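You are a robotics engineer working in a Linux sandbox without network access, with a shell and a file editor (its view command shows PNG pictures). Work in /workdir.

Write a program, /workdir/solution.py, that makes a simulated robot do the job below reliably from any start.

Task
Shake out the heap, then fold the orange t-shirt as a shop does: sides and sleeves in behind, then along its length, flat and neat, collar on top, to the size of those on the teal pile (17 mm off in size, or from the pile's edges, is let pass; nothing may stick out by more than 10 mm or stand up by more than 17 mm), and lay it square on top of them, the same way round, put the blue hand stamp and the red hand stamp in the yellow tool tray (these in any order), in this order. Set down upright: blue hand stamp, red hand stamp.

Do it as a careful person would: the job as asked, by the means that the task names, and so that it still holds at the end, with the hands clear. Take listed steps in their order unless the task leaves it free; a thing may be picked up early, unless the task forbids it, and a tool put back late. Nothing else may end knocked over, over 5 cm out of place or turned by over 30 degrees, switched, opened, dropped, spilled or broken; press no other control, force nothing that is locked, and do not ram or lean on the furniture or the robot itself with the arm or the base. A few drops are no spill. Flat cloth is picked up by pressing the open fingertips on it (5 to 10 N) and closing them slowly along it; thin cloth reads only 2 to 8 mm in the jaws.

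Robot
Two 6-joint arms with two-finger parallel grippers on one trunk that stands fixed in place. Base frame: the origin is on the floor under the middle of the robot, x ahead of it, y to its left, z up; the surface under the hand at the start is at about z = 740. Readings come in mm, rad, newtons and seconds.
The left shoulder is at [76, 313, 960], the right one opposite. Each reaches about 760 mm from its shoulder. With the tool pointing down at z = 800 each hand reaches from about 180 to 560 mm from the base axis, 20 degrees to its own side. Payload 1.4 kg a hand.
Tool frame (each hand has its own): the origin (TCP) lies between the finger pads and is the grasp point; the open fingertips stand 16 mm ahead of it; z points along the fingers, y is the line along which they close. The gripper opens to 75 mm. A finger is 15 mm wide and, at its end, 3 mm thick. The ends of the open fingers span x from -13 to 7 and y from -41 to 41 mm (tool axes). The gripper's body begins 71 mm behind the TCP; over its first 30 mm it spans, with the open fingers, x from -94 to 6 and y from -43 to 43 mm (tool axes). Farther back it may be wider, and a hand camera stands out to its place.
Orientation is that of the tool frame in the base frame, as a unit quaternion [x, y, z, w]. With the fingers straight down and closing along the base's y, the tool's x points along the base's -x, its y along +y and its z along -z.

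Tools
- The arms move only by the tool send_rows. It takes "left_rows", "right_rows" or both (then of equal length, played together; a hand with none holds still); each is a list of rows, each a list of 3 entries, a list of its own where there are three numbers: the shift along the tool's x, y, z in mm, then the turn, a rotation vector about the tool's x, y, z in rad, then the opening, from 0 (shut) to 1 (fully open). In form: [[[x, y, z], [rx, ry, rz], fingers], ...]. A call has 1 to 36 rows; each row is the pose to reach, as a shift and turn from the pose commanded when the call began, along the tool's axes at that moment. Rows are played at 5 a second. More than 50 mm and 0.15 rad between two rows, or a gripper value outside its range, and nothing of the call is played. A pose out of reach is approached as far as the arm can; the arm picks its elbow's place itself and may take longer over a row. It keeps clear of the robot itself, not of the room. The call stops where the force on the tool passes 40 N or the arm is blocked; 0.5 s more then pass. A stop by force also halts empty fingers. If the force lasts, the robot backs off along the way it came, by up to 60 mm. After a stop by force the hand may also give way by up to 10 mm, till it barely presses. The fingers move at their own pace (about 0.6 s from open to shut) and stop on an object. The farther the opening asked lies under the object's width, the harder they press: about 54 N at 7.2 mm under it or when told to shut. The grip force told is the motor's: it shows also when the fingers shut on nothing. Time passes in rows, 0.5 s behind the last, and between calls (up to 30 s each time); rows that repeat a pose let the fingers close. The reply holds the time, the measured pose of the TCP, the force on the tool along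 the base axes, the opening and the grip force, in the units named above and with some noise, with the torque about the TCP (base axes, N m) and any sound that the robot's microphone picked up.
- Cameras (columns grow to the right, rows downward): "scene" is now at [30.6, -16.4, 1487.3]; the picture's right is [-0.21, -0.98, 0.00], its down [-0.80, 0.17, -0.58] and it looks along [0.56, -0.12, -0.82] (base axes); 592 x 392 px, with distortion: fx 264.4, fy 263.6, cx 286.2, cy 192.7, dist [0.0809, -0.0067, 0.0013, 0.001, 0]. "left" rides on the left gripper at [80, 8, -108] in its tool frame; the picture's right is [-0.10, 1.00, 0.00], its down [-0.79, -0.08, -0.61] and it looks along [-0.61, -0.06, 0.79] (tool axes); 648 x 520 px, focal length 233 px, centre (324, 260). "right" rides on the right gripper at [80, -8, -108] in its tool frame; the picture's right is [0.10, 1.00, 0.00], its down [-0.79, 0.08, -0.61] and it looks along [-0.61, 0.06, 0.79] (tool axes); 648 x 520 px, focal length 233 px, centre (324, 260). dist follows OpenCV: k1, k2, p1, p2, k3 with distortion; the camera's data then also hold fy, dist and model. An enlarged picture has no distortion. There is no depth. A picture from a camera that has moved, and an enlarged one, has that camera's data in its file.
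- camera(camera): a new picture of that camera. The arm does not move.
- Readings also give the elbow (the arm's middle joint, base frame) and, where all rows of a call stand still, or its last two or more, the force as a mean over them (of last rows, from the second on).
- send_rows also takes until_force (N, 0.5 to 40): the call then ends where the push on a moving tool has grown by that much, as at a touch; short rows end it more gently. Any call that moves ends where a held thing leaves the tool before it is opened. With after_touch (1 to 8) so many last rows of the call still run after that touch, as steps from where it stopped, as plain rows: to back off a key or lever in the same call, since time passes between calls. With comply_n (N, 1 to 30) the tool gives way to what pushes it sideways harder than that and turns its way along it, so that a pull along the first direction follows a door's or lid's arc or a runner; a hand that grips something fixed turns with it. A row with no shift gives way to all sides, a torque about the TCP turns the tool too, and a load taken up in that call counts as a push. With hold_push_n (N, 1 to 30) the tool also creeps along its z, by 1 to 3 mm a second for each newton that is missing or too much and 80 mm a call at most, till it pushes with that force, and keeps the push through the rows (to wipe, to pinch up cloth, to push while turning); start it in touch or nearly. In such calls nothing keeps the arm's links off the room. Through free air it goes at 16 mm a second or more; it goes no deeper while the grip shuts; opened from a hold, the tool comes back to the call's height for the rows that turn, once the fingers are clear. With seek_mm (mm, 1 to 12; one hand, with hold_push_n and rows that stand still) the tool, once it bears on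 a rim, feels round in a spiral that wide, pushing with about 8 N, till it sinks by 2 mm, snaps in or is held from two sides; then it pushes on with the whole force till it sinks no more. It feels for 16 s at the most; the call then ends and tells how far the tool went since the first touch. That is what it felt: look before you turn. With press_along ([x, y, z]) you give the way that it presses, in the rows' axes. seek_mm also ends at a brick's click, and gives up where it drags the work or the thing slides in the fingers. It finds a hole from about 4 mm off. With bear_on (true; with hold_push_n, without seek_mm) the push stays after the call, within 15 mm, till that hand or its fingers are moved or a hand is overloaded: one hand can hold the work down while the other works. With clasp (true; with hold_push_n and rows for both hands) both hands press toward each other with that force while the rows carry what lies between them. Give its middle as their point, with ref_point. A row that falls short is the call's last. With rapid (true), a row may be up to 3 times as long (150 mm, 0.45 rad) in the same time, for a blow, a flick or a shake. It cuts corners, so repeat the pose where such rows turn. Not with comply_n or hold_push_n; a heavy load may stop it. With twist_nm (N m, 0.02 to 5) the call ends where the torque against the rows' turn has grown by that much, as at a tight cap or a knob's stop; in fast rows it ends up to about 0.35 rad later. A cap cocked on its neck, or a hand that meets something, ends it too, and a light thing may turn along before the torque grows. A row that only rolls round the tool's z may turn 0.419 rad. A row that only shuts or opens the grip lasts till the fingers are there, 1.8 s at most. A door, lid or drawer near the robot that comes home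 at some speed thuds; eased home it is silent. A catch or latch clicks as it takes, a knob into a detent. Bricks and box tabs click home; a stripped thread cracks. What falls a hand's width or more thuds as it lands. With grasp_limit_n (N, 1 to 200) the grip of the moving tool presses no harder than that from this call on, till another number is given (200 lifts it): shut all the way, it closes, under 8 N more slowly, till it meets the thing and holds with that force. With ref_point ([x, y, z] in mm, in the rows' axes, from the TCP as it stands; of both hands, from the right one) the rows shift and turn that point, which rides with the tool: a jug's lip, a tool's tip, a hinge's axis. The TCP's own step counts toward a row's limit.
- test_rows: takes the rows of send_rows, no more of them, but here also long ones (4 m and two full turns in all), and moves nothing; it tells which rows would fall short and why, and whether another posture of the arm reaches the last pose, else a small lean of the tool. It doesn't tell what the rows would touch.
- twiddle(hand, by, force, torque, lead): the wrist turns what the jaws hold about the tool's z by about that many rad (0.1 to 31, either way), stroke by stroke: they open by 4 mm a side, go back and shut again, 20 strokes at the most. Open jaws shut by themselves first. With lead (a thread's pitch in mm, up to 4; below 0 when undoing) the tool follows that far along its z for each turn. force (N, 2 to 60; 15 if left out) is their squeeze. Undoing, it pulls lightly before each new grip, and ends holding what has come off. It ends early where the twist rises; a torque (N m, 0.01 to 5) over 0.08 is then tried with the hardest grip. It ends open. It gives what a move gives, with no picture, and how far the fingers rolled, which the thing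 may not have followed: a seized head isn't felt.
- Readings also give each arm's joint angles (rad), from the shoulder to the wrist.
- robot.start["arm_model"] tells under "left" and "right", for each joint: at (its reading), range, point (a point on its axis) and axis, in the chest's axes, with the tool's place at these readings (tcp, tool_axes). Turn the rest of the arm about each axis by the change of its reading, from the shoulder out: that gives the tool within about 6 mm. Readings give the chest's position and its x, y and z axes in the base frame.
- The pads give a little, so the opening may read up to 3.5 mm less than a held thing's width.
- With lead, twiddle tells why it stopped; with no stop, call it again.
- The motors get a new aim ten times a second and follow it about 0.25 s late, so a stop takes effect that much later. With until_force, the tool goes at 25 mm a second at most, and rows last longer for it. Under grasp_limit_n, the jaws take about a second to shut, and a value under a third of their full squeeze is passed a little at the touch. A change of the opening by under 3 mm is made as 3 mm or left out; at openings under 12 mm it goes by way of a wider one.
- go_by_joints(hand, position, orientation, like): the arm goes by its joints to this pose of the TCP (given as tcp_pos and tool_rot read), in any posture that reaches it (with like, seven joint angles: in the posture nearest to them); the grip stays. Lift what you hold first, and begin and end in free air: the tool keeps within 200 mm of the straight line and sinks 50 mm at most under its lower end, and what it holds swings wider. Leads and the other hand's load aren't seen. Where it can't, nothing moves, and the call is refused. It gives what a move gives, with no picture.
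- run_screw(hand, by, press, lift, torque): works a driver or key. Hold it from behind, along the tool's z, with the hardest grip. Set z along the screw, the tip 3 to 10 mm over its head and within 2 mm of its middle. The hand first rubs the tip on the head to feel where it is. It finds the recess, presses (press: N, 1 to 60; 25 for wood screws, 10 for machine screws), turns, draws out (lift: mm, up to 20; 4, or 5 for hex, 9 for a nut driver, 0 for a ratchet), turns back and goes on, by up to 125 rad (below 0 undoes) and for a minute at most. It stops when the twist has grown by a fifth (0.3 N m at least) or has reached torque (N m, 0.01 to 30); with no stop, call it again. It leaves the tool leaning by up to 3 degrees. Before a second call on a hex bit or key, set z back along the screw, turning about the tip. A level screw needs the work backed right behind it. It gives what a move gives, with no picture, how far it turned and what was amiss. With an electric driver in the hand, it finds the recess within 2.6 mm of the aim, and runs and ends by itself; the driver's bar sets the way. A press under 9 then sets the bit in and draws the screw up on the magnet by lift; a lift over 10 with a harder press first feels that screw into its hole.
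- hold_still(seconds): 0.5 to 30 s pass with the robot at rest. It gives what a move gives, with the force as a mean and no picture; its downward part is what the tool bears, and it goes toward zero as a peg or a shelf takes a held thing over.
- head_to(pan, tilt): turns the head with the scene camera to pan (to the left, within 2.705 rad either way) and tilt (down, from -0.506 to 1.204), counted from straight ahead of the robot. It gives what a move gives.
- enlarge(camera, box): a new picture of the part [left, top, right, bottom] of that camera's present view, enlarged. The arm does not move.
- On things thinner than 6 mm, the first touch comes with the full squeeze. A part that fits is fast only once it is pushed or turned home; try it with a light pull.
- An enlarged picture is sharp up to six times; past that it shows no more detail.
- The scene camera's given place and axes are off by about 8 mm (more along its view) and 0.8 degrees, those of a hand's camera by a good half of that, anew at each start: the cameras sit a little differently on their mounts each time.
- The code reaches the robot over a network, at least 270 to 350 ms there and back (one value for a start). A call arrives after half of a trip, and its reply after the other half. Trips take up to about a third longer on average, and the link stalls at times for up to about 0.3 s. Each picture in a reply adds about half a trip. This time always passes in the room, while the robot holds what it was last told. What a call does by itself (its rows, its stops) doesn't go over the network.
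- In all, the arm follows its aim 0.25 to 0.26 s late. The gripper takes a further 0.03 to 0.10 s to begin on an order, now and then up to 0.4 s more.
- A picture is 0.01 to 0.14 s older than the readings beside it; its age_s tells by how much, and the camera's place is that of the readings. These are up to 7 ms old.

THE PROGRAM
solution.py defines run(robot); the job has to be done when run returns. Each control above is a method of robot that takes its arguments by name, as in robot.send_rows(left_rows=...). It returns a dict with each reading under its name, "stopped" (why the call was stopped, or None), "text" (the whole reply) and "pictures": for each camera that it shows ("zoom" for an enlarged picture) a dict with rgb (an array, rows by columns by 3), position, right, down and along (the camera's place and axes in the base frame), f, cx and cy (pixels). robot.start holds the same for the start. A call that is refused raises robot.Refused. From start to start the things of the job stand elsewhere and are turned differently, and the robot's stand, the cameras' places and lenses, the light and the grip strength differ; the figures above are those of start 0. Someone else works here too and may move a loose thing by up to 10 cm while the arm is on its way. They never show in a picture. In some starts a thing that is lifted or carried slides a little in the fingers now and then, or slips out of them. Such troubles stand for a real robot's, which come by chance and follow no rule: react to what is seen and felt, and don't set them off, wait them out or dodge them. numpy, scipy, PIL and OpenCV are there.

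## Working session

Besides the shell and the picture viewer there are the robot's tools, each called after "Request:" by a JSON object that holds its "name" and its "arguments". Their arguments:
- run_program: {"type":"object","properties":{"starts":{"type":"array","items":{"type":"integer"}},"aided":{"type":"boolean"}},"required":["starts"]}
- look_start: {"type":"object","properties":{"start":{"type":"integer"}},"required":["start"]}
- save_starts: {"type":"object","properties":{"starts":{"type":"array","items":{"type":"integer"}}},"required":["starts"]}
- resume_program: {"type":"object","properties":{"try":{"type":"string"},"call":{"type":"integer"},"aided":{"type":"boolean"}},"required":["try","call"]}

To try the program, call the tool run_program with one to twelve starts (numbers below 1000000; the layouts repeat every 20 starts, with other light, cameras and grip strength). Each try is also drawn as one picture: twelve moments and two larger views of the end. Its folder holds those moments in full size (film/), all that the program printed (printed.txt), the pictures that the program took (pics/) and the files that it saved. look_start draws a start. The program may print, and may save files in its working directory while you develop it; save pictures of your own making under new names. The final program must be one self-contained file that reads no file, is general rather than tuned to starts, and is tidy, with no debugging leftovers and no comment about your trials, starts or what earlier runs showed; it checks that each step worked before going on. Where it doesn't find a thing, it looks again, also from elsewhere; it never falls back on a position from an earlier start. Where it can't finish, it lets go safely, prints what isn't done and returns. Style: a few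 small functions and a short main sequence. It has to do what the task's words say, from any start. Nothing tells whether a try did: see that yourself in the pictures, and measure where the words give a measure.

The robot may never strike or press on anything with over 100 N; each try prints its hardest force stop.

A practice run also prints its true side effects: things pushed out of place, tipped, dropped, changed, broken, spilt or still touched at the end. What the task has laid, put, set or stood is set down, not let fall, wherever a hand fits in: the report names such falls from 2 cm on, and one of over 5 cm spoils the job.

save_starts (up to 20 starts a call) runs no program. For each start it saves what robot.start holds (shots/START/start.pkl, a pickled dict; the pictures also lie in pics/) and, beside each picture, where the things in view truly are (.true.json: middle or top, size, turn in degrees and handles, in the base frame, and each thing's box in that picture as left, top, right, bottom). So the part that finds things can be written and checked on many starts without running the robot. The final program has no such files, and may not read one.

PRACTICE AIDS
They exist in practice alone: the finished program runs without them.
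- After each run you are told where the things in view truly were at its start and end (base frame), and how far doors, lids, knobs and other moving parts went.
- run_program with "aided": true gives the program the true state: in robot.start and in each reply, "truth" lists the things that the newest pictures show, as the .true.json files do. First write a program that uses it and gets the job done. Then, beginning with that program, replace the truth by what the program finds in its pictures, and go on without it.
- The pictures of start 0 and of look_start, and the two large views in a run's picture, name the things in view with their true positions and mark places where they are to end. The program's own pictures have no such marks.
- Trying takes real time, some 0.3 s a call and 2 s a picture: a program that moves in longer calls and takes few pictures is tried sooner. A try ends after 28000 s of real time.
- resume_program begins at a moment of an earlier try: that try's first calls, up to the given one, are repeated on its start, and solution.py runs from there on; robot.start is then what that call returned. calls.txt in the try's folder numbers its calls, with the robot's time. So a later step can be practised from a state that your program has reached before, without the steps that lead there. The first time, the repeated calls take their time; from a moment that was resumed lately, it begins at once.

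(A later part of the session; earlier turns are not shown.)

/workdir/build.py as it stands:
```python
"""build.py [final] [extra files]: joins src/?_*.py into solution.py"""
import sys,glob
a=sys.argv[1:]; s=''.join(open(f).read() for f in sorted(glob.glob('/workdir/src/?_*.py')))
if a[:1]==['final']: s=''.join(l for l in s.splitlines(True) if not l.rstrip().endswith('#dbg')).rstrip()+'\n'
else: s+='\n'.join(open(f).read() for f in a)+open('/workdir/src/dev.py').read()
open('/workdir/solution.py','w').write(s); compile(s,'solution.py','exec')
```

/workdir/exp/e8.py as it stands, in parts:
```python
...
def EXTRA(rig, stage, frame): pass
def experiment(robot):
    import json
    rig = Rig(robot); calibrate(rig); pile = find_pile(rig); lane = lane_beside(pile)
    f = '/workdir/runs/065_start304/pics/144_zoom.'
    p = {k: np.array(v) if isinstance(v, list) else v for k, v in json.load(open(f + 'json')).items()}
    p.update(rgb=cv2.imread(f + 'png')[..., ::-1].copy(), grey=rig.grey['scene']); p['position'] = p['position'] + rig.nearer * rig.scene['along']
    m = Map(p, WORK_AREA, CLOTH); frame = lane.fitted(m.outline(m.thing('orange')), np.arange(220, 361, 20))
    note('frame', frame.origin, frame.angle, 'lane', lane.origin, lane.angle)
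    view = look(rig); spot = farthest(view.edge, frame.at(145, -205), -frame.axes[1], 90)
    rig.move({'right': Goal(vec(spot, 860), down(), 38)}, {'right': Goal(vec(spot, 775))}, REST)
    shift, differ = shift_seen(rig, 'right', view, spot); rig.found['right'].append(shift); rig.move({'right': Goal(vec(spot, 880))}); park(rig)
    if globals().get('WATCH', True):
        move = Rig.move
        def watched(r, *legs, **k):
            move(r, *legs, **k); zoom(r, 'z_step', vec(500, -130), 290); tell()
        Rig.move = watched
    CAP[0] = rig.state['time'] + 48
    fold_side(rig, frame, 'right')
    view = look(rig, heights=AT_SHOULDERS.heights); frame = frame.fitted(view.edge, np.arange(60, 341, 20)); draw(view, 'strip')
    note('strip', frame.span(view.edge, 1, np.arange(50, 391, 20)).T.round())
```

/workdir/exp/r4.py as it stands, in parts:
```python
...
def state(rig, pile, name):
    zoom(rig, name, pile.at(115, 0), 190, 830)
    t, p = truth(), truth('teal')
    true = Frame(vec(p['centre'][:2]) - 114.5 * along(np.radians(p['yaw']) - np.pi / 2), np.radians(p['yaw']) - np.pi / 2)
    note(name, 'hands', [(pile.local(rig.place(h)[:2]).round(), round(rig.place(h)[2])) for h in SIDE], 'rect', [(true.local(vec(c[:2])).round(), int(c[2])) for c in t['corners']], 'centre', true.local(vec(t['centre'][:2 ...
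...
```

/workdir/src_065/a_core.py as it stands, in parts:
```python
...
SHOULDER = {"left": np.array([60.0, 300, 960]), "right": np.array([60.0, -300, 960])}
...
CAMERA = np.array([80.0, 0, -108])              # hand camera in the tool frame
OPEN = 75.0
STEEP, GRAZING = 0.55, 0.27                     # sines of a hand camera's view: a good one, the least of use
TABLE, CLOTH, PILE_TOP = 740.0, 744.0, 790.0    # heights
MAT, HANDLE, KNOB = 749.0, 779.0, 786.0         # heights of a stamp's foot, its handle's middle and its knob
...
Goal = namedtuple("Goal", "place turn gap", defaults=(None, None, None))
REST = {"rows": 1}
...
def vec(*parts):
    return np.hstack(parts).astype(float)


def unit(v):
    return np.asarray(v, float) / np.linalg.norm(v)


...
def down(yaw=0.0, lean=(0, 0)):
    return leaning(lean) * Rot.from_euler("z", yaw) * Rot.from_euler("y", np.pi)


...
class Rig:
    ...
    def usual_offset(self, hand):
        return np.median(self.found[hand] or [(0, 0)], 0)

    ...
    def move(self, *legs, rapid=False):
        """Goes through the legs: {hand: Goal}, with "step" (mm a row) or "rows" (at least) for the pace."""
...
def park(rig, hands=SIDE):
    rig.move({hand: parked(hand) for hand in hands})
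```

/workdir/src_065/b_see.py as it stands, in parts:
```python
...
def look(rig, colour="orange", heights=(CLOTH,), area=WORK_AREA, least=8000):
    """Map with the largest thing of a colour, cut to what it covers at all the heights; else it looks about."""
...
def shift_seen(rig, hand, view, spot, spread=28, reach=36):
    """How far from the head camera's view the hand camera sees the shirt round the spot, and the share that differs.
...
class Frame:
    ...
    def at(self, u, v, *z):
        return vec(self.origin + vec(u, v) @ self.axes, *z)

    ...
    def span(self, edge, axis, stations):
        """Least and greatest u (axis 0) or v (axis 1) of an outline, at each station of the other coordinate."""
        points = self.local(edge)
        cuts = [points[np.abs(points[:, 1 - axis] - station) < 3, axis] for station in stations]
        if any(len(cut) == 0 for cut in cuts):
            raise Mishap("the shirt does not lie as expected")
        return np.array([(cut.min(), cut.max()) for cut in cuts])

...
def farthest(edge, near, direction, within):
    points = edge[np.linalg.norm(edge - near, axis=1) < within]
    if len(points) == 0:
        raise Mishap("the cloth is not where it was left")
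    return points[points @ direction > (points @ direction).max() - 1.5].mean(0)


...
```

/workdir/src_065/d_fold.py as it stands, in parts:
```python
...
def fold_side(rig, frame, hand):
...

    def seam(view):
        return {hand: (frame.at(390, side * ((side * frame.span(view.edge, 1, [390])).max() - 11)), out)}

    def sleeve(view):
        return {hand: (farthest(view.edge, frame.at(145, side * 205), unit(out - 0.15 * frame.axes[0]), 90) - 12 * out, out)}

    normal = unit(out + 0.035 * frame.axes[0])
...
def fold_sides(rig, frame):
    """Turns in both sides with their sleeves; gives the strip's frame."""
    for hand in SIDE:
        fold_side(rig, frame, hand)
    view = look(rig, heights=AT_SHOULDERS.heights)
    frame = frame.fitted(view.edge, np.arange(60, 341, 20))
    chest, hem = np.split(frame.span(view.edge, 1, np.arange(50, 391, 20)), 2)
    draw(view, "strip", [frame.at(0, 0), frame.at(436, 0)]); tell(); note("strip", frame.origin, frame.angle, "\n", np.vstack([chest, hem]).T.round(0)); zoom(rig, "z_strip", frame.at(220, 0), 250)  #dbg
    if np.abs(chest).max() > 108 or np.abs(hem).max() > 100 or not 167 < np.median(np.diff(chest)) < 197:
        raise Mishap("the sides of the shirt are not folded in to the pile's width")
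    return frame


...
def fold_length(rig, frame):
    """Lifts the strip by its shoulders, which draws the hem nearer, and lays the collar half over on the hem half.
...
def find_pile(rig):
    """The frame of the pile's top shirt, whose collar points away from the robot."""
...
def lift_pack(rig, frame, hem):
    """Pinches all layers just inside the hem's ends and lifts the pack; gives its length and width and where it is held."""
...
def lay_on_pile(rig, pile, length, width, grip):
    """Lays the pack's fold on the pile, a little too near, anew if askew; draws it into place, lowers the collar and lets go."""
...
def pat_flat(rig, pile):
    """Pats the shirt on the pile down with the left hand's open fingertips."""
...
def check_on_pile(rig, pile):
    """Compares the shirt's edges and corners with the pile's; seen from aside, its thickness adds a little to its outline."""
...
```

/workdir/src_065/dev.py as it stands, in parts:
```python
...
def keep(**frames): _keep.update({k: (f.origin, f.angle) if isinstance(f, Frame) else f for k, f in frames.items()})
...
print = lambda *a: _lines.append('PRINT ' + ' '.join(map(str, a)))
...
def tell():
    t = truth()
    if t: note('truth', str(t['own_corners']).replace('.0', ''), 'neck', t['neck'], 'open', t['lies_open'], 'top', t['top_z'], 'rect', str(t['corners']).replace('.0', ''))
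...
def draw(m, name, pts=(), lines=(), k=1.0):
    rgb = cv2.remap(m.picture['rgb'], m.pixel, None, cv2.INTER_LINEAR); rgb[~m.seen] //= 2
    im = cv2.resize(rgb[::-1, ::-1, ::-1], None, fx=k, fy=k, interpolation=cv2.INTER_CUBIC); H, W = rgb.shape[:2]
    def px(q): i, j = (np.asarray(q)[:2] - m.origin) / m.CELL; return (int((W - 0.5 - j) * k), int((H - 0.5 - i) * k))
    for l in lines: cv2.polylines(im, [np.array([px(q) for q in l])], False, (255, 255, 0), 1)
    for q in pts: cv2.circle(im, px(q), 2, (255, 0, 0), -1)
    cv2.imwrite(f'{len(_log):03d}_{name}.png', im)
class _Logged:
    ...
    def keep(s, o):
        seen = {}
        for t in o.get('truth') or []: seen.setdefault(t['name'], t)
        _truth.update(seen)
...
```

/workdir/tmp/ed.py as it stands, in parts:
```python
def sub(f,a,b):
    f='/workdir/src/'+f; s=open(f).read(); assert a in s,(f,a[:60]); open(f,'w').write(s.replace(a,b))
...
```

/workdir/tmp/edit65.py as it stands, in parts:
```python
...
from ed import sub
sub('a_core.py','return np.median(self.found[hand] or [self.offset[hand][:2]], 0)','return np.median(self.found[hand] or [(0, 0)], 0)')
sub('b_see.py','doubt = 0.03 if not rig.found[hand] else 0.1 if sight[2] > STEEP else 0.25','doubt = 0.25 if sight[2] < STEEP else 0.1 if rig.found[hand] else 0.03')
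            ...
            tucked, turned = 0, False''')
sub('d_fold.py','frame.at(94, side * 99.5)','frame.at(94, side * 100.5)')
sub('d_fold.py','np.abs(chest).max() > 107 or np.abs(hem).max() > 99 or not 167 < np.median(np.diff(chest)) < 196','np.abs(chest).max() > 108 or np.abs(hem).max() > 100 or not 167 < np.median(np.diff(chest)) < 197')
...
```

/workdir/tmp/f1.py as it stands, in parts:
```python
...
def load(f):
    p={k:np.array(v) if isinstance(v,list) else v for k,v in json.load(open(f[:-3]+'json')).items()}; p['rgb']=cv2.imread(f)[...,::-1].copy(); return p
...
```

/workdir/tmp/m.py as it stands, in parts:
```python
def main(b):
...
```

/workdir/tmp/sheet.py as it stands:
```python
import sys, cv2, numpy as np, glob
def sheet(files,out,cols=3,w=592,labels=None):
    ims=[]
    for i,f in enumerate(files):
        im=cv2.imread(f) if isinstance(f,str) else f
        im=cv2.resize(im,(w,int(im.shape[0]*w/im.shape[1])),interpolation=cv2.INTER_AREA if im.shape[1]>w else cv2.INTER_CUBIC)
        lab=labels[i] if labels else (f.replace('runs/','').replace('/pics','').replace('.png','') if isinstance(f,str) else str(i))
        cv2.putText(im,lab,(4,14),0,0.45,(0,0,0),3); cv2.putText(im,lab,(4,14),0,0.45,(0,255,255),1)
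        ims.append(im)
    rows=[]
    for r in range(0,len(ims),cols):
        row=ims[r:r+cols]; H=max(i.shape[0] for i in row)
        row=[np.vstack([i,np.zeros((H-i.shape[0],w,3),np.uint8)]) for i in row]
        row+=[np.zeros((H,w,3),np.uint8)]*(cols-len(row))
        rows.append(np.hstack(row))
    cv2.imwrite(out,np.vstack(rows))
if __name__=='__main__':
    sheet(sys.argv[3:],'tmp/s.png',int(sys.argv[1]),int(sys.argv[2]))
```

```bash
cd /workdir; cp tmp/final_065.py solution.py; grep -v "^\[" runs/067_start304/log.txt | sed -n '/register right/,$p' | sed -e 's/open .*//' | cut -c1-170 | head -70; python3 tmp/sheet.py 5 380 $(ls runs/067_start304/*_z_step.png | head -15)
```

```text
      register right [ 19.5 -31.5] differ 0.018 offset [0. 0. 0.] hand off spot [-13.   29.6]
        r goal [ 406. -324.  880.] z [ 0.  0. -1.] err [ 1.2 -0.  -3.3] F [-0.7  0.1 -1.9] gap 38.1
        l goal [310. 540. 965.] z [ 0.2  0.2 -1. ] err [-4.5 -4.7 -0.6] F [-0.6 -1.  -0.7] gap 74.7
        r goal [ 305. -400.  965.] z [ 0.3 -0.1 -1. ] err [ 5.4 -2.   1.1] F [ 2.2 -0.6 -0.1] gap 75.1
      truth [[660, -23, 760], [720, -186, 757], [423, -340, 747], [372, -178, 760]] neck [277.0, -178.0, 742.0] 
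        r goal [ 653. -165.  771.] z [ 0.5  0.3 -0.8] err [ 3.   2.3 17.1] F [ 0.4 -0.2  0.3] gap 38.1
      truth [[660, -23, 760], [720, -186, 757], [423, -340, 747], [372, -178, 760]] neck [277.0, -178.0, 742.0] 
        r goal [ 634. -170.  708.] z [ 0.5  0.3 -0.8] err [20.6  5.3 35.5] F [0.7 0.  4.3] gap 37.7
      truth [[660, -19, 760], [725, -185, 757], [428, -339, 747], [375, -179, 760]] neck [280.0, -181.0, 742.0] 
      register right [ 3. -9.] differ 0.012 offset [ 19.5 -31.5  -1.4] hand off spot [-1.6  8.8]
        r goal [ 632. -168.  708.] z [ 0.5  0.3 -0.8] err [12.4  6.4 35.6] F [-3.9 -0.6 11.6] gap 37.7
      truth [[660, -19, 760], [724, -185, 758], [428, -339, 747], [375, -179, 760]] neck [280.0, -181.0, 742.0] 
      register right [-1.5  0. ] differ 0.020 offset [ 22.5 -40.5  -2.6] hand off spot [-6.9  2.8]
        r goal [ 639. -171.  708.] z [ 0.5  0.3 -0.8] err [12.2  6.7 36.9] F [-3.5  0.3 10.4] gap 37.7
      truth [[660, -19, 760], [723, -185, 758], [428, -339, 747], [375, -179, 760]] neck [280.0, -181.0, 742.0] 
      register right [1.5 0. ] differ 0.023 offset [ 21.4 -40.5  -2.6] hand off spot [-3.2  0.8]
        r goal [ 655. -167.  745.] z [ 0.5  0.3 -0.8] err [1.6 5.2 7.7] F [-2.4  0.  -0.3] gap 2.2
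      truth [[679, -39, 757], [728, -210, 753], [434, -342, 746], [386, -182, 760]] neck [289.0, -181.0, 742.0] 
      pinched right miss [ 2.6 -0.8] z 752.97 gap 2.20 offset [ 22.3 -40.5  -2.6] view 0.37 knack 0 push 10.40
      sleeve right [ 393.7 -133.8]
        r goal [626. -80. 755.] z [ 0.6 -0.1 -0.8] err [ 5.6  2.5 13.5] F [-0.4 -0.7  0.9] gap 2.2
      truth [[680, -38, 757], [698, -132, 780], [460, -310, 747], [386, -181, 760]] neck [291.0, -182.0, 742.0] 
      turned right [ 656.3 -162.1] to [626.4 -79.8] miss [ 5.6  2.5 13.5]
        r goal [ 305. -400.  965.] z [ 0.3 -0.1 -1. ] err [ 3.4  2.7 -2.8] F [1.4 0.5 0. ] gap 74.7
      truth [[680, -38, 757], [697, -87, 755], [460, -310, 747], [386, -181, 760]] neck [291.0, -182.0, 742.0] 
      truth [[680, -38, 757], [697, -87, 755], [460, -310, 747], [386, -181, 760]] neck [291.0, -182.0, 742.0] 
        r goal [ 434. -288.  770.] z [-0.   0.1 -1. ] err [ 8.5 -3.9 12.1] F [0.3 0.  0.8] gap 37.7
      truth [[680, -38, 757], [697, -87, 755], [460, -310, 747], [386, -181, 760]] neck [291.0, -182.0, 742.0] 
      register right [-3.   4.5] differ 0.046 offset [ 19.5 -31.5   0. ] hand off spot [11.5 -8.4]
        r goal [ 421. -284.  729.] z [-0.   0.1 -1. ] err [ 8.1 -2.  13. ] F [ 1.6 -0.9  3.7] gap 37.7
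      truth [[680, -39, 757], [697, -87, 755], [461, -310, 747], [386, -181, 760]] neck [291.0, -182.0, 742.0] 
      register right [ 3.  -4.5] differ 0.059 offset [ 16.5 -27.   -1.8] hand off spot [-8.1  6.5]
        r goal [ 424. -285.  729.] z [-0.   0.1 -1. ] err [ 6.5  0.9 14.8] F [ 1.2 -0.2  4.7] gap 37.7
      truth [[680, -39, 757], [697, -87, 755], [461, -311, 745], [386, -181, 760]] neck [291.0, -182.0, 742.0] 
      register right [-1.5 -1.5] differ 0.057 offset [ 19.5 -31.5  -1.8] hand off spot [-1.7  5.7]
        r goal [ 430. -284.  744.] z [-0.   0.1 -1. ] err [-1.4  4.3  3.1] F [-2.7  0.9  0.6] gap 3.3
      truth [[680, -39, 757], [692, -89, 755], [465, -309, 743], [387, -182, 760]] neck [294.0, -185.0, 742.0] 
      pinched right miss [ 2.2 -5.2] z 746.78 gap 3.30 offset [ 18.4 -32.5  -1.8] view 0.83 knack 0 push 4.70
      sleeve right [ 140.9 -175.4]
Traceback (most recent call last):
  File "solution.py", line 1399, in run
    try: _run(_Logged(robot))
         ~~~~^^^^^^^^^^^^^^^^
  File "solution.py", line 1330, in experiment
    fold_side(rig, frame, 'right')
    ~~~~~~~~~^^^^^^^^^^^^^^^^^^^^^
  File "solution.py", line 920, in fold_side
    turn_over(rig, hand, flat - 2 * normal * ((flat - frame.at(94, side * 100.5)) @ normal))
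    ~~~~~~~~~^^^^^^^^^^^^^^^^^^^^^^^^^^^^^^^^^^^^^^^^^^^^^^^^^^^^^^^^^^^^^^^^^^^^^^^^^^^^^^^
  File "solution.py", line 896, in turn_over
    rig.move(*arc, REST)
    ~~~~~~~~^^^^^^^^^^^^
  File "solution.py", line 1327, in watched
    move(r, *legs, **k); zoom(r, 'z_step', vec(500, -130), 290); tell()
    ~~~~^^^^^^^^^^^^^^^
  File "solution.py", line 276, in move
    played, short = self.send(rows[:36], rapid)
                    ~~~~~~~~~^^^^^^^^^^^^^^^^^^
  File "solution.py", line 257, in send
    reply = self.call("send_rows", **arguments)
  File "solution.py", line 193, in call
    reply = getattr(self.robot, name)(**arguments)
  File "solution.py", line 1394, in call
    if o.get('time', 0) > CAP[0]: CAP[0] = 1e9; raise TimeoutError('cap')
                                                ^^^^^^^^^^^^^^^^^^^^^^^^^
TimeoutError: cap
```

View /workdir/tmp/s.png

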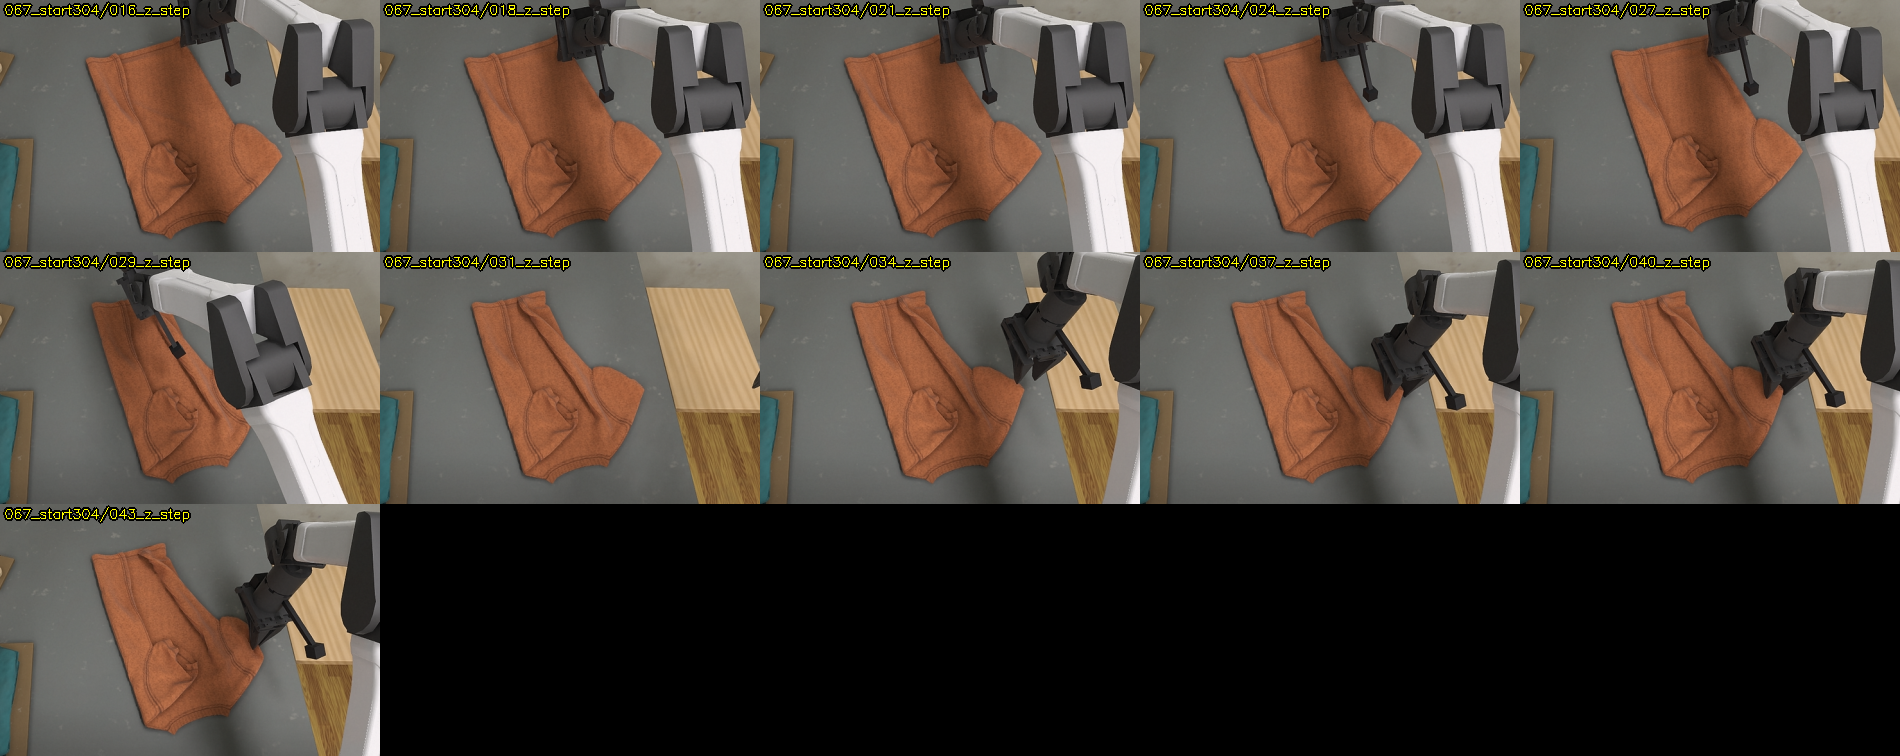

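```bash
cd /workdir; cat > tmp/f4.py <<'EOF'
import glob,json,numpy as np
for d in sorted(glob.glob('runs/065_start*')):
    out=[];last=-9
    for f in sorted(glob.glob(d+'/pics/*_right.json')+glob.glob(d+'/pics/*_left.json'),key=lambda f:int(f.split('/')[-1].split('_')[0])):
        p=json.load(open(f)); n=int(f.split('/')[-1].split('_')[0]); s=1 if 'left' in f else -1
        A=np.array([p['right'],p['down'],p['along']]).T; T=np.array([[-.1*s,1,0],[-.79,-.08*s,-.61],[-.61,-.06*s,.79]]).T; R=A@np.linalg.inv(T)
        tip=np.array(p['position'])+R@(np.array([-2,0,16.])-(80,8*s,-108))
        if tip[0]>590 and tip[2]<765 and abs(tip[1])<230 and p['along'][2]>-0.62:
            if n-last>3: out.append(f"{'lr'[s<0]}{n}:{np.linalg.norm(tip[:2]-(60,300*s)):.0f}/z{p['position'][2]:.0f}")
            last=n
    print(d[-3:],' '.join(out[:26]))
EOF
python3 tmp/f4.py
python3 - <<'EOF'
s=open('exp/e8.py').read()
s=s.replace("rig.found['right'].append(shift);","rig.found['right'].append(shift + (10, 4));").replace("rig.state['time'] + 48","rig.state['time'] + 38").replace("globals().get('WATCH', True)","False")
s=s.replace("def experiment(robot):","""def experiment(robot):
    global turn_over
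    plain = turn_over
    def turn_over(rig, hand, end):
        look(rig); tell(); plain(rig, hand, end); draw(look(rig), 'after'); tell()
        if STOP: raise TimeoutError('seen')""")
open('exp/e9.py','w').write('STOP = True\n'+s)
EOF
python3 build.py exp/e9.py
```

```text
300 l93:580/z816 r114:604/z805
301 l108:583/z820 l113:583/z819 r133:586/z815
302 l96:563/z826 r119:594/z810 l364:559/z826 r384:593/z808
303 l104:571/z827 r123:615/z796
304 l96:639/z786 r166:631/z784 r175:638/z782 l306:650/z779 r370:640/z778 l393:658/z783 l488:639/z787 r565:628/z784 r740:620/z787 l763:635/z798 l856:653/z780 r915:633/z782 l938:655/z783 l1033:659/z777 r1096:629/z785 l1214:653/z783 r1275:638/z780 l1296:664/z782 l1391:658/z780 r1455:640/z776
311 l140:564/z828 r161:598/z813
314 l99:574/z830 r119:599/z810
315 r90:621/z791
317 l112:580/z827 r131:598/z809
319 l75:587/z832 r97:610/z801
```

Request:
{"name": "resume_program", "arguments": {"try": "065_start304", "call": 129, "aided": true}}

```text
start 304: the program ran to its end; ended at 351 s after 27 calls; force stops 0; side effects: none; picture: runs/068_start304/film.png
truly, at the start (base frame, mm): orange t-shirt middle [316.0, -252.0, 772.0], its own corners (two of the hem, then the upper outer ends) [[320.0, -331.0, 741.0], [311.0, -259.0, 741.0], [414.0, -203.0, 741.0], [239.0, -307.0, 741.0]], the middle of its top edge [338.0, -168.0, 745.0], 20% lying open; blue hand stamp middle [533.0, 258.0, 771.0], turned -105.0 degrees; tray top [610.0, 355.0, 753.0], turned -105.0 degrees; red hand stamp middle [620.0, 235.0, 771.0], turned -105.0 degrees; folded teal t-shirt middle [316.0, 239.0, 780.0], turned -86.0 degrees; folded teal t-shirt middle [310.0, 244.0, 759.0], turned -89.0 degrees; shirt pile ware board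 middle [313.0, 242.0, 744.0], turned -87.0 degrees
truly, at the end (base frame, mm): orange t-shirt middle [490.0, -137.0, 747.0], its own corners (two of the hem, then the upper outer ends) [[675.0, -25.0, 758.0], [683.0, -159.0, 763.0], [471.0, -312.0, 747.0], [390.0, -185.0, 760.0]], the middle of its top edge [296.0, -191.0, 742.0], 63% lying open; blue hand stamp middle [533.0, 258.0, 771.0], turned -105.0 degrees; tray top [610.0, 355.0, 753.0], turned -105.0 degrees; red hand stamp middle [620.0, 235.0, 771.0], turned -105.0 degrees; folded teal t-shirt middle [316.0, 239.0, 780.0], turned -86.0 degrees; folded teal t-shirt middle [310.0, 244.0, 759.0], turned -89.0 degrees; shirt pile ware board middle [313.0, 242.0, 744.0], turned -87.0 degrees; yellow tool tray middle [610.0, 355.0, 764.0], turned -105.0 degrees; class ware board middle [602.0, 323.0, 744.0], turned -105.0 degrees
```

```bash
cd /workdir; cp tmp/final_065.py solution.py; grep -v "^\[" runs/068_start304/log.txt | sed -n '/register right/,/Traceback/p' | sed -e 's/open .*//' | cut -c1-170 | head -40
```

```text
      register right [ 19.5 -31.5] differ 0.018 offset [0. 0. 0.] hand off spot [-13.4  29.7]
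        r goal [ 406. -324.  880.] z [ 0.  0. -1.] err [ 0.6  1.2 -3.7] F [-1.6  0.2 -1.3] gap 38.1
        l goal [310. 540. 965.] z [ 0.2  0.2 -1. ] err [-4.1 -4.6  0. ] F [-1.  -1.3 -1.2] gap 74.7
        r goal [ 305. -400.  965.] z [ 0.3 -0.1 -1. ] err [ 5.3 -1.1  1.1] F [-0.1 -0.1  0. ] gap 75.1
      truth [[660, -23, 760], [720, -186, 757], [423, -340, 747], [372, -178, 760]] neck [277.0, -178.0, 742.0] 
        r goal [ 654. -165.  772.] z [ 0.6  0.2 -0.8] err [ 3.3  2.4 18.6] F [1.3 0.5 0.7] gap 38.1
        r goal [ 634. -171.  708.] z [ 0.6  0.2 -0.8] err [20.5  6.4 35.7] F [-2.3 -0.7  5. ] gap 38.1
      register right [ 3.  -7.5] differ 0.013 offset [ 29.5 -27.5  -1.6] hand off spot [-2.3  8.1]
        r goal [ 633. -170.  708.] z [ 0.6  0.2 -0.8] err [26.6  8.4 37.6] F [ 2.1 -0.2  5.4] gap 37.7
      register right [ 0.  -1.5] differ 0.022 offset [ 32.5 -35.   -1.3] hand off spot [5.7 5.1]
        r goal [ 628. -172.  708.] z [ 0.6  0.2 -0.8] err [12.6  6.9 35.8] F [-4.3  0.  10.6] gap 37.7
      register right [1.5 0. ] differ 0.022 offset [ 32.5 -36.   -2.9] hand off spot [-14.4  -0.6]
        r goal [ 644. -169.  746.] z [ 0.6  0.2 -0.8] err [2.2 4.5 7.8] F [ 1.2  0.1 -0.9] gap 2.2
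      pinched right miss [13.8  0.6] z 753.40 gap 2.20 offset [ 33.4 -36.   -2.9] view 0.34 knack 0 push 10.60
      sleeve right [ 382.7 -132.6]
      truth [[674, -27, 758], [738, -199, 750], [447, -342, 747], [390, -185, 760]] neck [294.0, -189.0, 742.0] 
        r goal [617. -85. 755.] z [ 0.7 -0.1 -0.7] err [ 4.4  0.8 11.3] F [-3.  -1.9  1.6] gap 2.2
      turned right [ 645.8 -164.2] to [617.  -84.9] miss [ 4.4  0.8 11.3]
        r goal [ 305. -400.  965.] z [ 0.3 -0.1 -1. ] err [ 2.9  1.7 -2.8] F [ 0.9 -0.4 -0.6] gap 74.7
      truth [[675, -25, 758], [683, -159, 763], [471, -312, 747], [390, -185, 760]] neck [296.0, -191.0, 742.0] 
Traceback (most recent call last):
```

```bash
cd /workdir; python3 - <<'EOF'
import sys; sys.path.insert(0,'tmp')
from ed import sub
sub('d_fold.py','''    def seam(view):
        return {hand: (frame.at(390, side * ((side * frame.span(view.edge, 1, [390])).max() - 11)), out)}
''','''    def seam(view):
        stations = np.arange(390, 354, -5)
        spots = [frame.at(u, side * (v - 11)) for u, v in zip(stations, (side * frame.span(view.edge, 1, stations)).max(1))]
        near = [spot for spot in spots if np.linalg.norm(spot + rig.usual_offset(hand) - SHOULDER[hand][:2]) < EASY_REACH]
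        return {hand: (near[0] if near else spots[-1], out)}
''')
sub('a_core.py','''OPEN = 75.0
''','''OPEN = 75.0
EASY_REACH = 616                                # farther from its shoulder, a hand leans its camera down to the table
''')
s=open('exp/e9.py').read().replace('STOP = True','STOP = False').replace("rig.state['time'] + 38","rig.state['time'] + 200")
s+='''    chest, hem = np.split(frame.span(view.edge, 1, np.arange(50, 391, 20)), 2)
    if np.abs(chest).max() > 108 or np.abs(hem).max() > 100 or not 167 < np.median(np.diff(chest)) < 197: raise TimeoutError('strip bad')
    frame, hem = fold_length(rig, frame); pile = find_pile(rig); keep(frame=frame, pile=pile, hem=hem)
    lay_on_pile(rig, pile, *lift_pack(rig, frame, hem)); pat_flat(rig, pile); check_on_pile(rig, pile)
'''
s=s.replace("    if False:\n","""    spot = frame.at(300, 90)
    rig.move({'left': Goal(vec(spot, 860), down(), 38)}, {'left': Goal(vec(spot, 775))}, REST)
    spot = farthest(view.edge, frame.at(20, 80), unit(frame.axes[1] - frame.axes[0]), 90)
    rig.move({'left': Goal(vec(spot, 860), down(), 38)}, {'left': Goal(vec(spot, 790))}, REST)
    shift, differ = shift_seen(rig, 'left', view, spot); rig.found['left'].append(shift); rig.move({'left': Goal(vec(spot, 900))}); park(rig)
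    if False:
""").replace("""    spot = frame.at(300, 90)
    rig.move({'left': Goal(vec(spot, 860), down(), 38)}, {'left': Goal(vec(spot, 775))}, REST)
""","").replace("{'left': Goal(vec(spot, 860), down(), 38)}, {'left': Goal(vec(spot, 790))}","{'left': Goal(vec(330, 0, 930), down(), 38)}, {'left': Goal(vec(spot + (30, 0), 880))}, {'left': Goal(vec(spot + (30, 0), 800))}").replace("{'left': Goal(vec(spot, 900))}","{'left': Goal(vec(spot + (50, 0), 930))}")
open('exp/e10.py','w').write(s)
EOF
python3 build.py exp/e10.py; sed -n 12,22p exp/e10.py | cut -c1-200
```

```text
    f = '/workdir/runs/065_start304/pics/144_zoom.'
    p = {k: np.array(v) if isinstance(v, list) else v for k, v in json.load(open(f + 'json')).items()}
    p.update(rgb=cv2.imread(f + 'png')[..., ::-1].copy(), grey=rig.grey['scene']); p['position'] = p['position'] + rig.nearer * rig.scene['along']
    m = Map(p, WORK_AREA, CLOTH); frame = lane.fitted(m.outline(m.thing('orange')), np.arange(220, 361, 20))
    note('frame', frame.origin, frame.angle, 'lane', lane.origin, lane.angle)
    view = look(rig); spot = farthest(view.edge, frame.at(145, -205), -frame.axes[1], 90)
    rig.move({'right': Goal(vec(spot, 860), down(), 38)}, {'right': Goal(vec(spot, 775))}, REST)
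    shift, differ = shift_seen(rig, 'right', view, spot); rig.found['right'].append(shift + (10, 4)); rig.move({'right': Goal(vec(spot, 880))}); park(rig)
    spot = farthest(view.edge, frame.at(20, 80), unit(frame.axes[1] - frame.axes[0]), 90)
    rig.move({'left': Goal(vec(330, 0, 930), down(), 38)}, {'left': Goal(vec(spot + (30, 0), 880))}, {'left': Goal(vec(spot + (30, 0), 800))}, REST)
    shift, differ = shift_seen(rig, 'left', view, spot); rig.found['left'].append(shift); rig.move({'left': Goal(vec(spot + (50, 0), 930))}); park(rig)
```

Request:
{"name": "resume_program", "arguments": {"try": "065_start304", "call": 129, "aided": true}}

```text
start 304: the program ran to its end; ended at 503 s after 84 calls; force stops 0; side effects: none; picture: runs/069_start304/film.png
truly, at the start (base frame, mm): orange t-shirt middle [316.0, -252.0, 772.0], its own corners (two of the hem, then the upper outer ends) [[320.0, -331.0, 741.0], [311.0, -259.0, 741.0], [414.0, -203.0, 741.0], [239.0, -307.0, 741.0]], the middle of its top edge [338.0, -168.0, 745.0], 20% lying open; blue hand stamp middle [533.0, 258.0, 771.0], turned -105.0 degrees; tray top [610.0, 355.0, 753.0], turned -105.0 degrees; red hand stamp middle [620.0, 235.0, 771.0], turned -105.0 degrees; folded teal t-shirt middle [316.0, 239.0, 780.0], turned -86.0 degrees; folded teal t-shirt middle [310.0, 244.0, 759.0], turned -89.0 degrees; shirt pile ware board middle [313.0, 242.0, 744.0], turned -87.0 degrees
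truly, at the end (base frame, mm): orange t-shirt middle [301.0, 234.0, 804.0], its own corners (two of the hem, then the upper outer ends) [[361.0, 265.0, 801.0], [355.0, 205.0, 795.0], [350.0, 209.0, 796.0], [343.0, 209.0, 806.0]], the middle of its top edge [409.0, 241.0, 792.0], 27% lying open; blue hand stamp middle [533.0, 258.0, 771.0], turned -105.0 degrees; tray top [610.0, 355.0, 753.0], turned -105.0 degrees; red hand stamp middle [620.0, 235.0, 771.0], turned -105.0 degrees; folded teal t-shirt middle [316.0, 239.0, 780.0], turned -86.0 degrees; folded teal t-shirt middle [310.0, 244.0, 759.0], turned -89.0 degrees; shirt pile ware board middle [313.0, 242.0, 744.0], turned -87.0 degrees; yellow tool tray middle [610.0, 355.0, 764.0], turned -105.0 degrees; class ware board middle [602.0, 323.0, 744.0], turned -105.0 degrees
```

```bash
cd /workdir; cp tmp/final_065.py solution.py; grep -v -E "^\[| goal " runs/069_start304/log.txt | sed -n '/register right/,$p' | sed -e 's/open .*//' | cut -c1-150 | head -70; python3 tmp/sheet.py 4 400 $(ls runs/069_start304/*_{after,strip,raised,pack,final}.png 2>/dev/null)
```

```text
      register right [ 19.5 -31.5] differ 0.017 offset [0. 0. 0.] hand off spot [-12.8  29.3]
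      register left [ 18. -36.] differ 0.048 offset [0. 0. 0.] hand off spot [15.1 31.2]
      truth [[660, -23, 760], [720, -186, 757], [423, -340, 747], [372, -178, 760]] neck [277.0, -178.0, 742.0] 
      register right [-1.5 -4.5] differ 0.024 offset [ 29.5 -27.5  -2.7] hand off spot [-6.1  2.8]
      register right [ 0.  -1.5] differ 0.024 offset [ 28.  -32.   -2.3] hand off spot [-1.3  4.3]
      pinched right miss [ 1.3 -3.8] z 751.89 gap 2.20 offset [ 28.  -33.   -2.3] view 0.41 knack 0 push 9.80
      sleeve right [ 374.5 -134.3]
      truth [[670, -32, 759], [724, -194, 760], [430, -341, 746], [380, -180, 760]] neck [284.0, -181.0, 742.0] 
      turned right [ 638.5 -168.3] to [608.7 -86.5] miss [ 4.9  0.3 16.1]
      truth [[671, -30, 759], [682, -84, 754], [457, -308, 747], [380, -180, 760]] neck [285.0, -182.0, 742.0] 
      truth [[671, -30, 759], [682, -84, 754], [457, -308, 747], [380, -180, 760]] neck [285.0, -182.0, 742.0] 
      register right [-9.   1.5] differ 0.044 offset [ 29.5 -27.5   0. ] hand off spot [16.2 -2.1]
      register right [ 0. -3.] differ 0.065 offset [ 20.5 -26.   -1.7] hand off spot [-4.9  3. ]
      pinched right miss [ 4.9 -3. ] z 745.86 gap 3.30 offset [ 20.5 -29.   -1.7] view 0.83 knack 0 push 3.50
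      sleeve right [ 133.5 -176. ]
      truth [[670, -30, 759], [681, -85, 754], [461, -311, 741], [381, -180, 760]] neck [288.0, -184.0, 742.0] 
      turned right [ 422.  -282.3] to [ 325.3 -135.2] miss [5.1 3.3 6.3]
      truth [[670, -31, 759], [679, -80, 745], [369, -152, 768], [383, -183, 756]] neck [286.0, -183.0, 742.0] 
      strip [[-91. -90. -89. -88. -88. -88. -86. -85. -84. -84. -82. -83. -82. -83. -84. -86. -87. -85.]
 [ 90.  89.  89.  88.  89.  87.  87.  87.  86.  86.  85.  84.  83.  82.  80.  80.  79.  78.]]
      truth [[670, -31, 759], [679, -80, 745], [369, -152, 768], [383, -183, 756]] neck [286.0, -183.0, 742.0] 
      register left [-4.5  0. ] differ 0.023 offset [ 18.  -36.    8.1] hand off spot [-0.5  4. ]
      pinched left miss [ 0.5 -4. ] z 752.33 gap 5.90 offset [ 13.5 -36.    8.1] view 0.46 knack 0 push 13.40
      register right [-9.   1.5] differ 0.020 offset [ 25.  -28.2   1.6] hand off spot [ 5.9 -1.3]
      register right [-1.5  1.5] differ 0.026 offset [ 16.  -26.8   0.7] hand off spot [ 2.2 -3. ]
      pinched right miss [-1.8  2.6] z 746.86 gap 7.40 offset [ 14.9 -25.7   0.7] view 0.45 knack 0 push 6.90
      truth [[515, -80, 759], [525, -127, 746], [318, -178, 850], [272, -205, 864]] neck [233.0, -196.0, 912.0] 
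      raised hem 265.16 sides [-83.5  80.2]
      fold end 267.16 [(([281.8,  55.1]), 790), (([271.9, -75. ]), 786)]
      pile [301.5 261.5] 0.07 ([316.0, 239.0, 780.0], -86.0)
      pack [560.8 -51.8] 3.46 length 222.94 [[  7.  10.   6.  -1.  16.  16.  18.  18.  11.   3.   4.]
 [219. 220. 222. 222. 223. 223. 223. 224. 223. 223. 223.]] 
 [[-78. -85. -87. -87. -87. -88. -90. -92. -93. -92. -92.]
 [ 83.  83.  86.  87.  89.  90.  91.  91.  91.  92.  95.]]
      grip 77.97 hem at [ 56.   81.1  56.  -82.5] size 222.94 180.25
      truth [[515, -81, 753], [527, -127, 745], [522, -125, 745], [515, -132, 761]] neck [579.0, -90.0, 742.0] 
      pinched left miss [ 7.3 -1.8] z 760.53 gap 5.50 offset [ 18.  -36.    3.4] view 0.79 knack 0 push 7.70
      pinched right miss [2.3 0. ] z 754.11 gap 8.10 offset [ 25.  -28.2  -1.3] view 0.78 knack 0 push 5.80
      land: -9.58 7.85 turned -0.10 side [-90. -90. -89. -90. -90. -91. -91. -90. -91. -91. -90.] fold [207. 208. 210. 211. 213. 214. 215. 215. 216. 2
      square [[224, 101], [27, 102], [27, -75], [206, -88]] neck [16. 18.] z 822.00 top 873.00
      land: 7.83 -2.04 turned -0.07 side [-102. -102. -101. -100. -101. -100. -100.  -99. -100. -100. -100.] fold [225. 226. 228. 229. 231. 232. 231. 
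      square [[235, 97], [42, 86], [53, -90], [222, -92]] neck [36.  2.] z 822.00 top 873.00
      land: 1.73 -0.44 turned -0.06 side [-101. -101. -100.  -99.  -98.  -98.  -99.  -98.  -98.  -99.  -97.] fold [221. 223. 224. 225. 225. 226. 227. 
      square [[231, 97], [32, 86], [47, -91], [219, -93]] neck [27.  1.] z 822.00 top 873.00
      land: -3.48 3.10 turned -0.07 side [-95. -95. -95. -94. -95. -95. -95. -95. -95. -95. -96.] fold [216. 217. 218. 218. 219. 220. 221. 221. 221. 2
      square [[227, 97], [23, 86], [32, -90], [217, -92]] neck [23.  3.] z 809.00 top 841.00
      truth [[361, 265, 801], [355, 205, 795], [350, 209, 796], [343, 209, 806]] neck [409.0, 241.0, 792.0] 
      final [ 8.3 -2.9 -5.4  1.9] [[ 15.  14.  11.  19.  25.  26.  24.  22.  17.   9.  19.]
 [218. 220. 221. 222. 223. 224. 225. 227. 226. 227. 228.]] 
 [[ -97.  -95.  -93.  -94.  -95.  -97.  -98.  -99. -100. -101. -102.]
 [  97.   92.   92.   93.   91.   93.   97.   99.  102.  102.  101.]]
      square [[229, 97], [18, 90], [27, -96], [218, -92]] neck [22.  4.] z 804.00 top 827.00
      short [ 5.  8.  2. 10.] out 4.50 7.18 3.37
```

View /workdir/tmp/s.png

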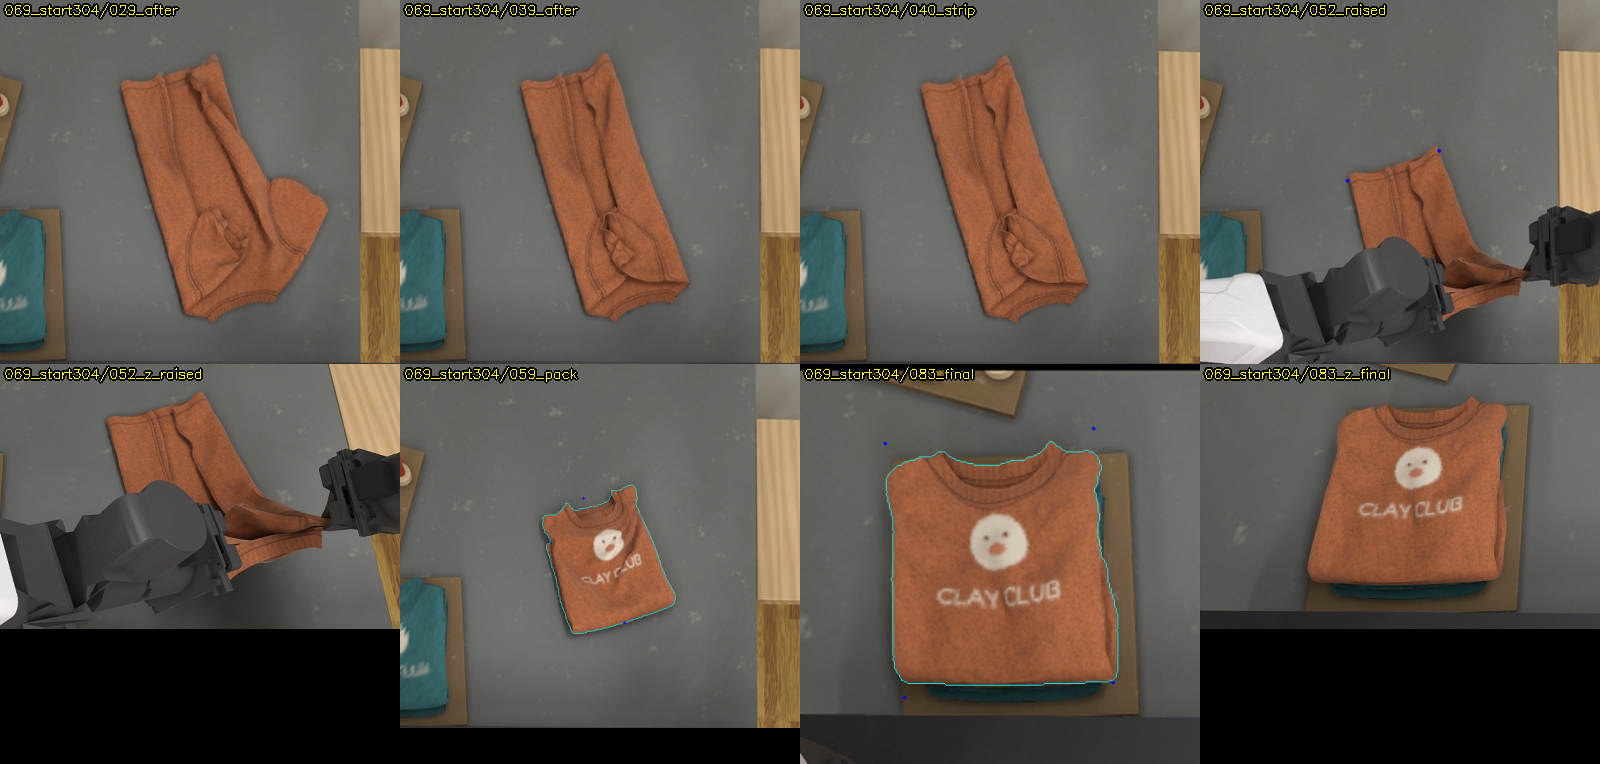

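```bash
cd /workdir; python3 build.py final; cp solution.py tmp/final_070.py; diff tmp/final_065.py tmp/final_070.py; cat > exp/e11.py <<'EOF'
CAP = [370]; VARIANT = {'nostamps': True}; main = run
def EXTRA(rig, stage, frame): pass
def experiment(robot): main(robot)
EOF
python3 build.py exp/e11.py; cat >> solution.py <<'EOF'
_capped = run
def run(robot):
    _capped(robot)
    raise RuntimeError("capped practice build, not the program to keep")
EOF
```

```text
18a19
> EASY_REACH = 616                                # farther from its shoulder, a hand leans its camera down to the table
895c896,899
<         return {hand: (frame.at(390, side * ((side * frame.span(view.edge, 1, [390])).max() - 11)), out)}
---
>         stations = np.arange(390, 354, -5)
>         spots = [frame.at(u, side * (v - 11)) for u, v in zip(stations, (side * frame.span(view.edge, 1, stations)).max(1))]
>         near = [spot for spot in spots if np.linalg.norm(spot + rig.usual_offset(hand) - SHOULDER[hand][:2]) < EASY_REACH]
>         return {hand: (near[0] if near else spots[-1], out)}
```

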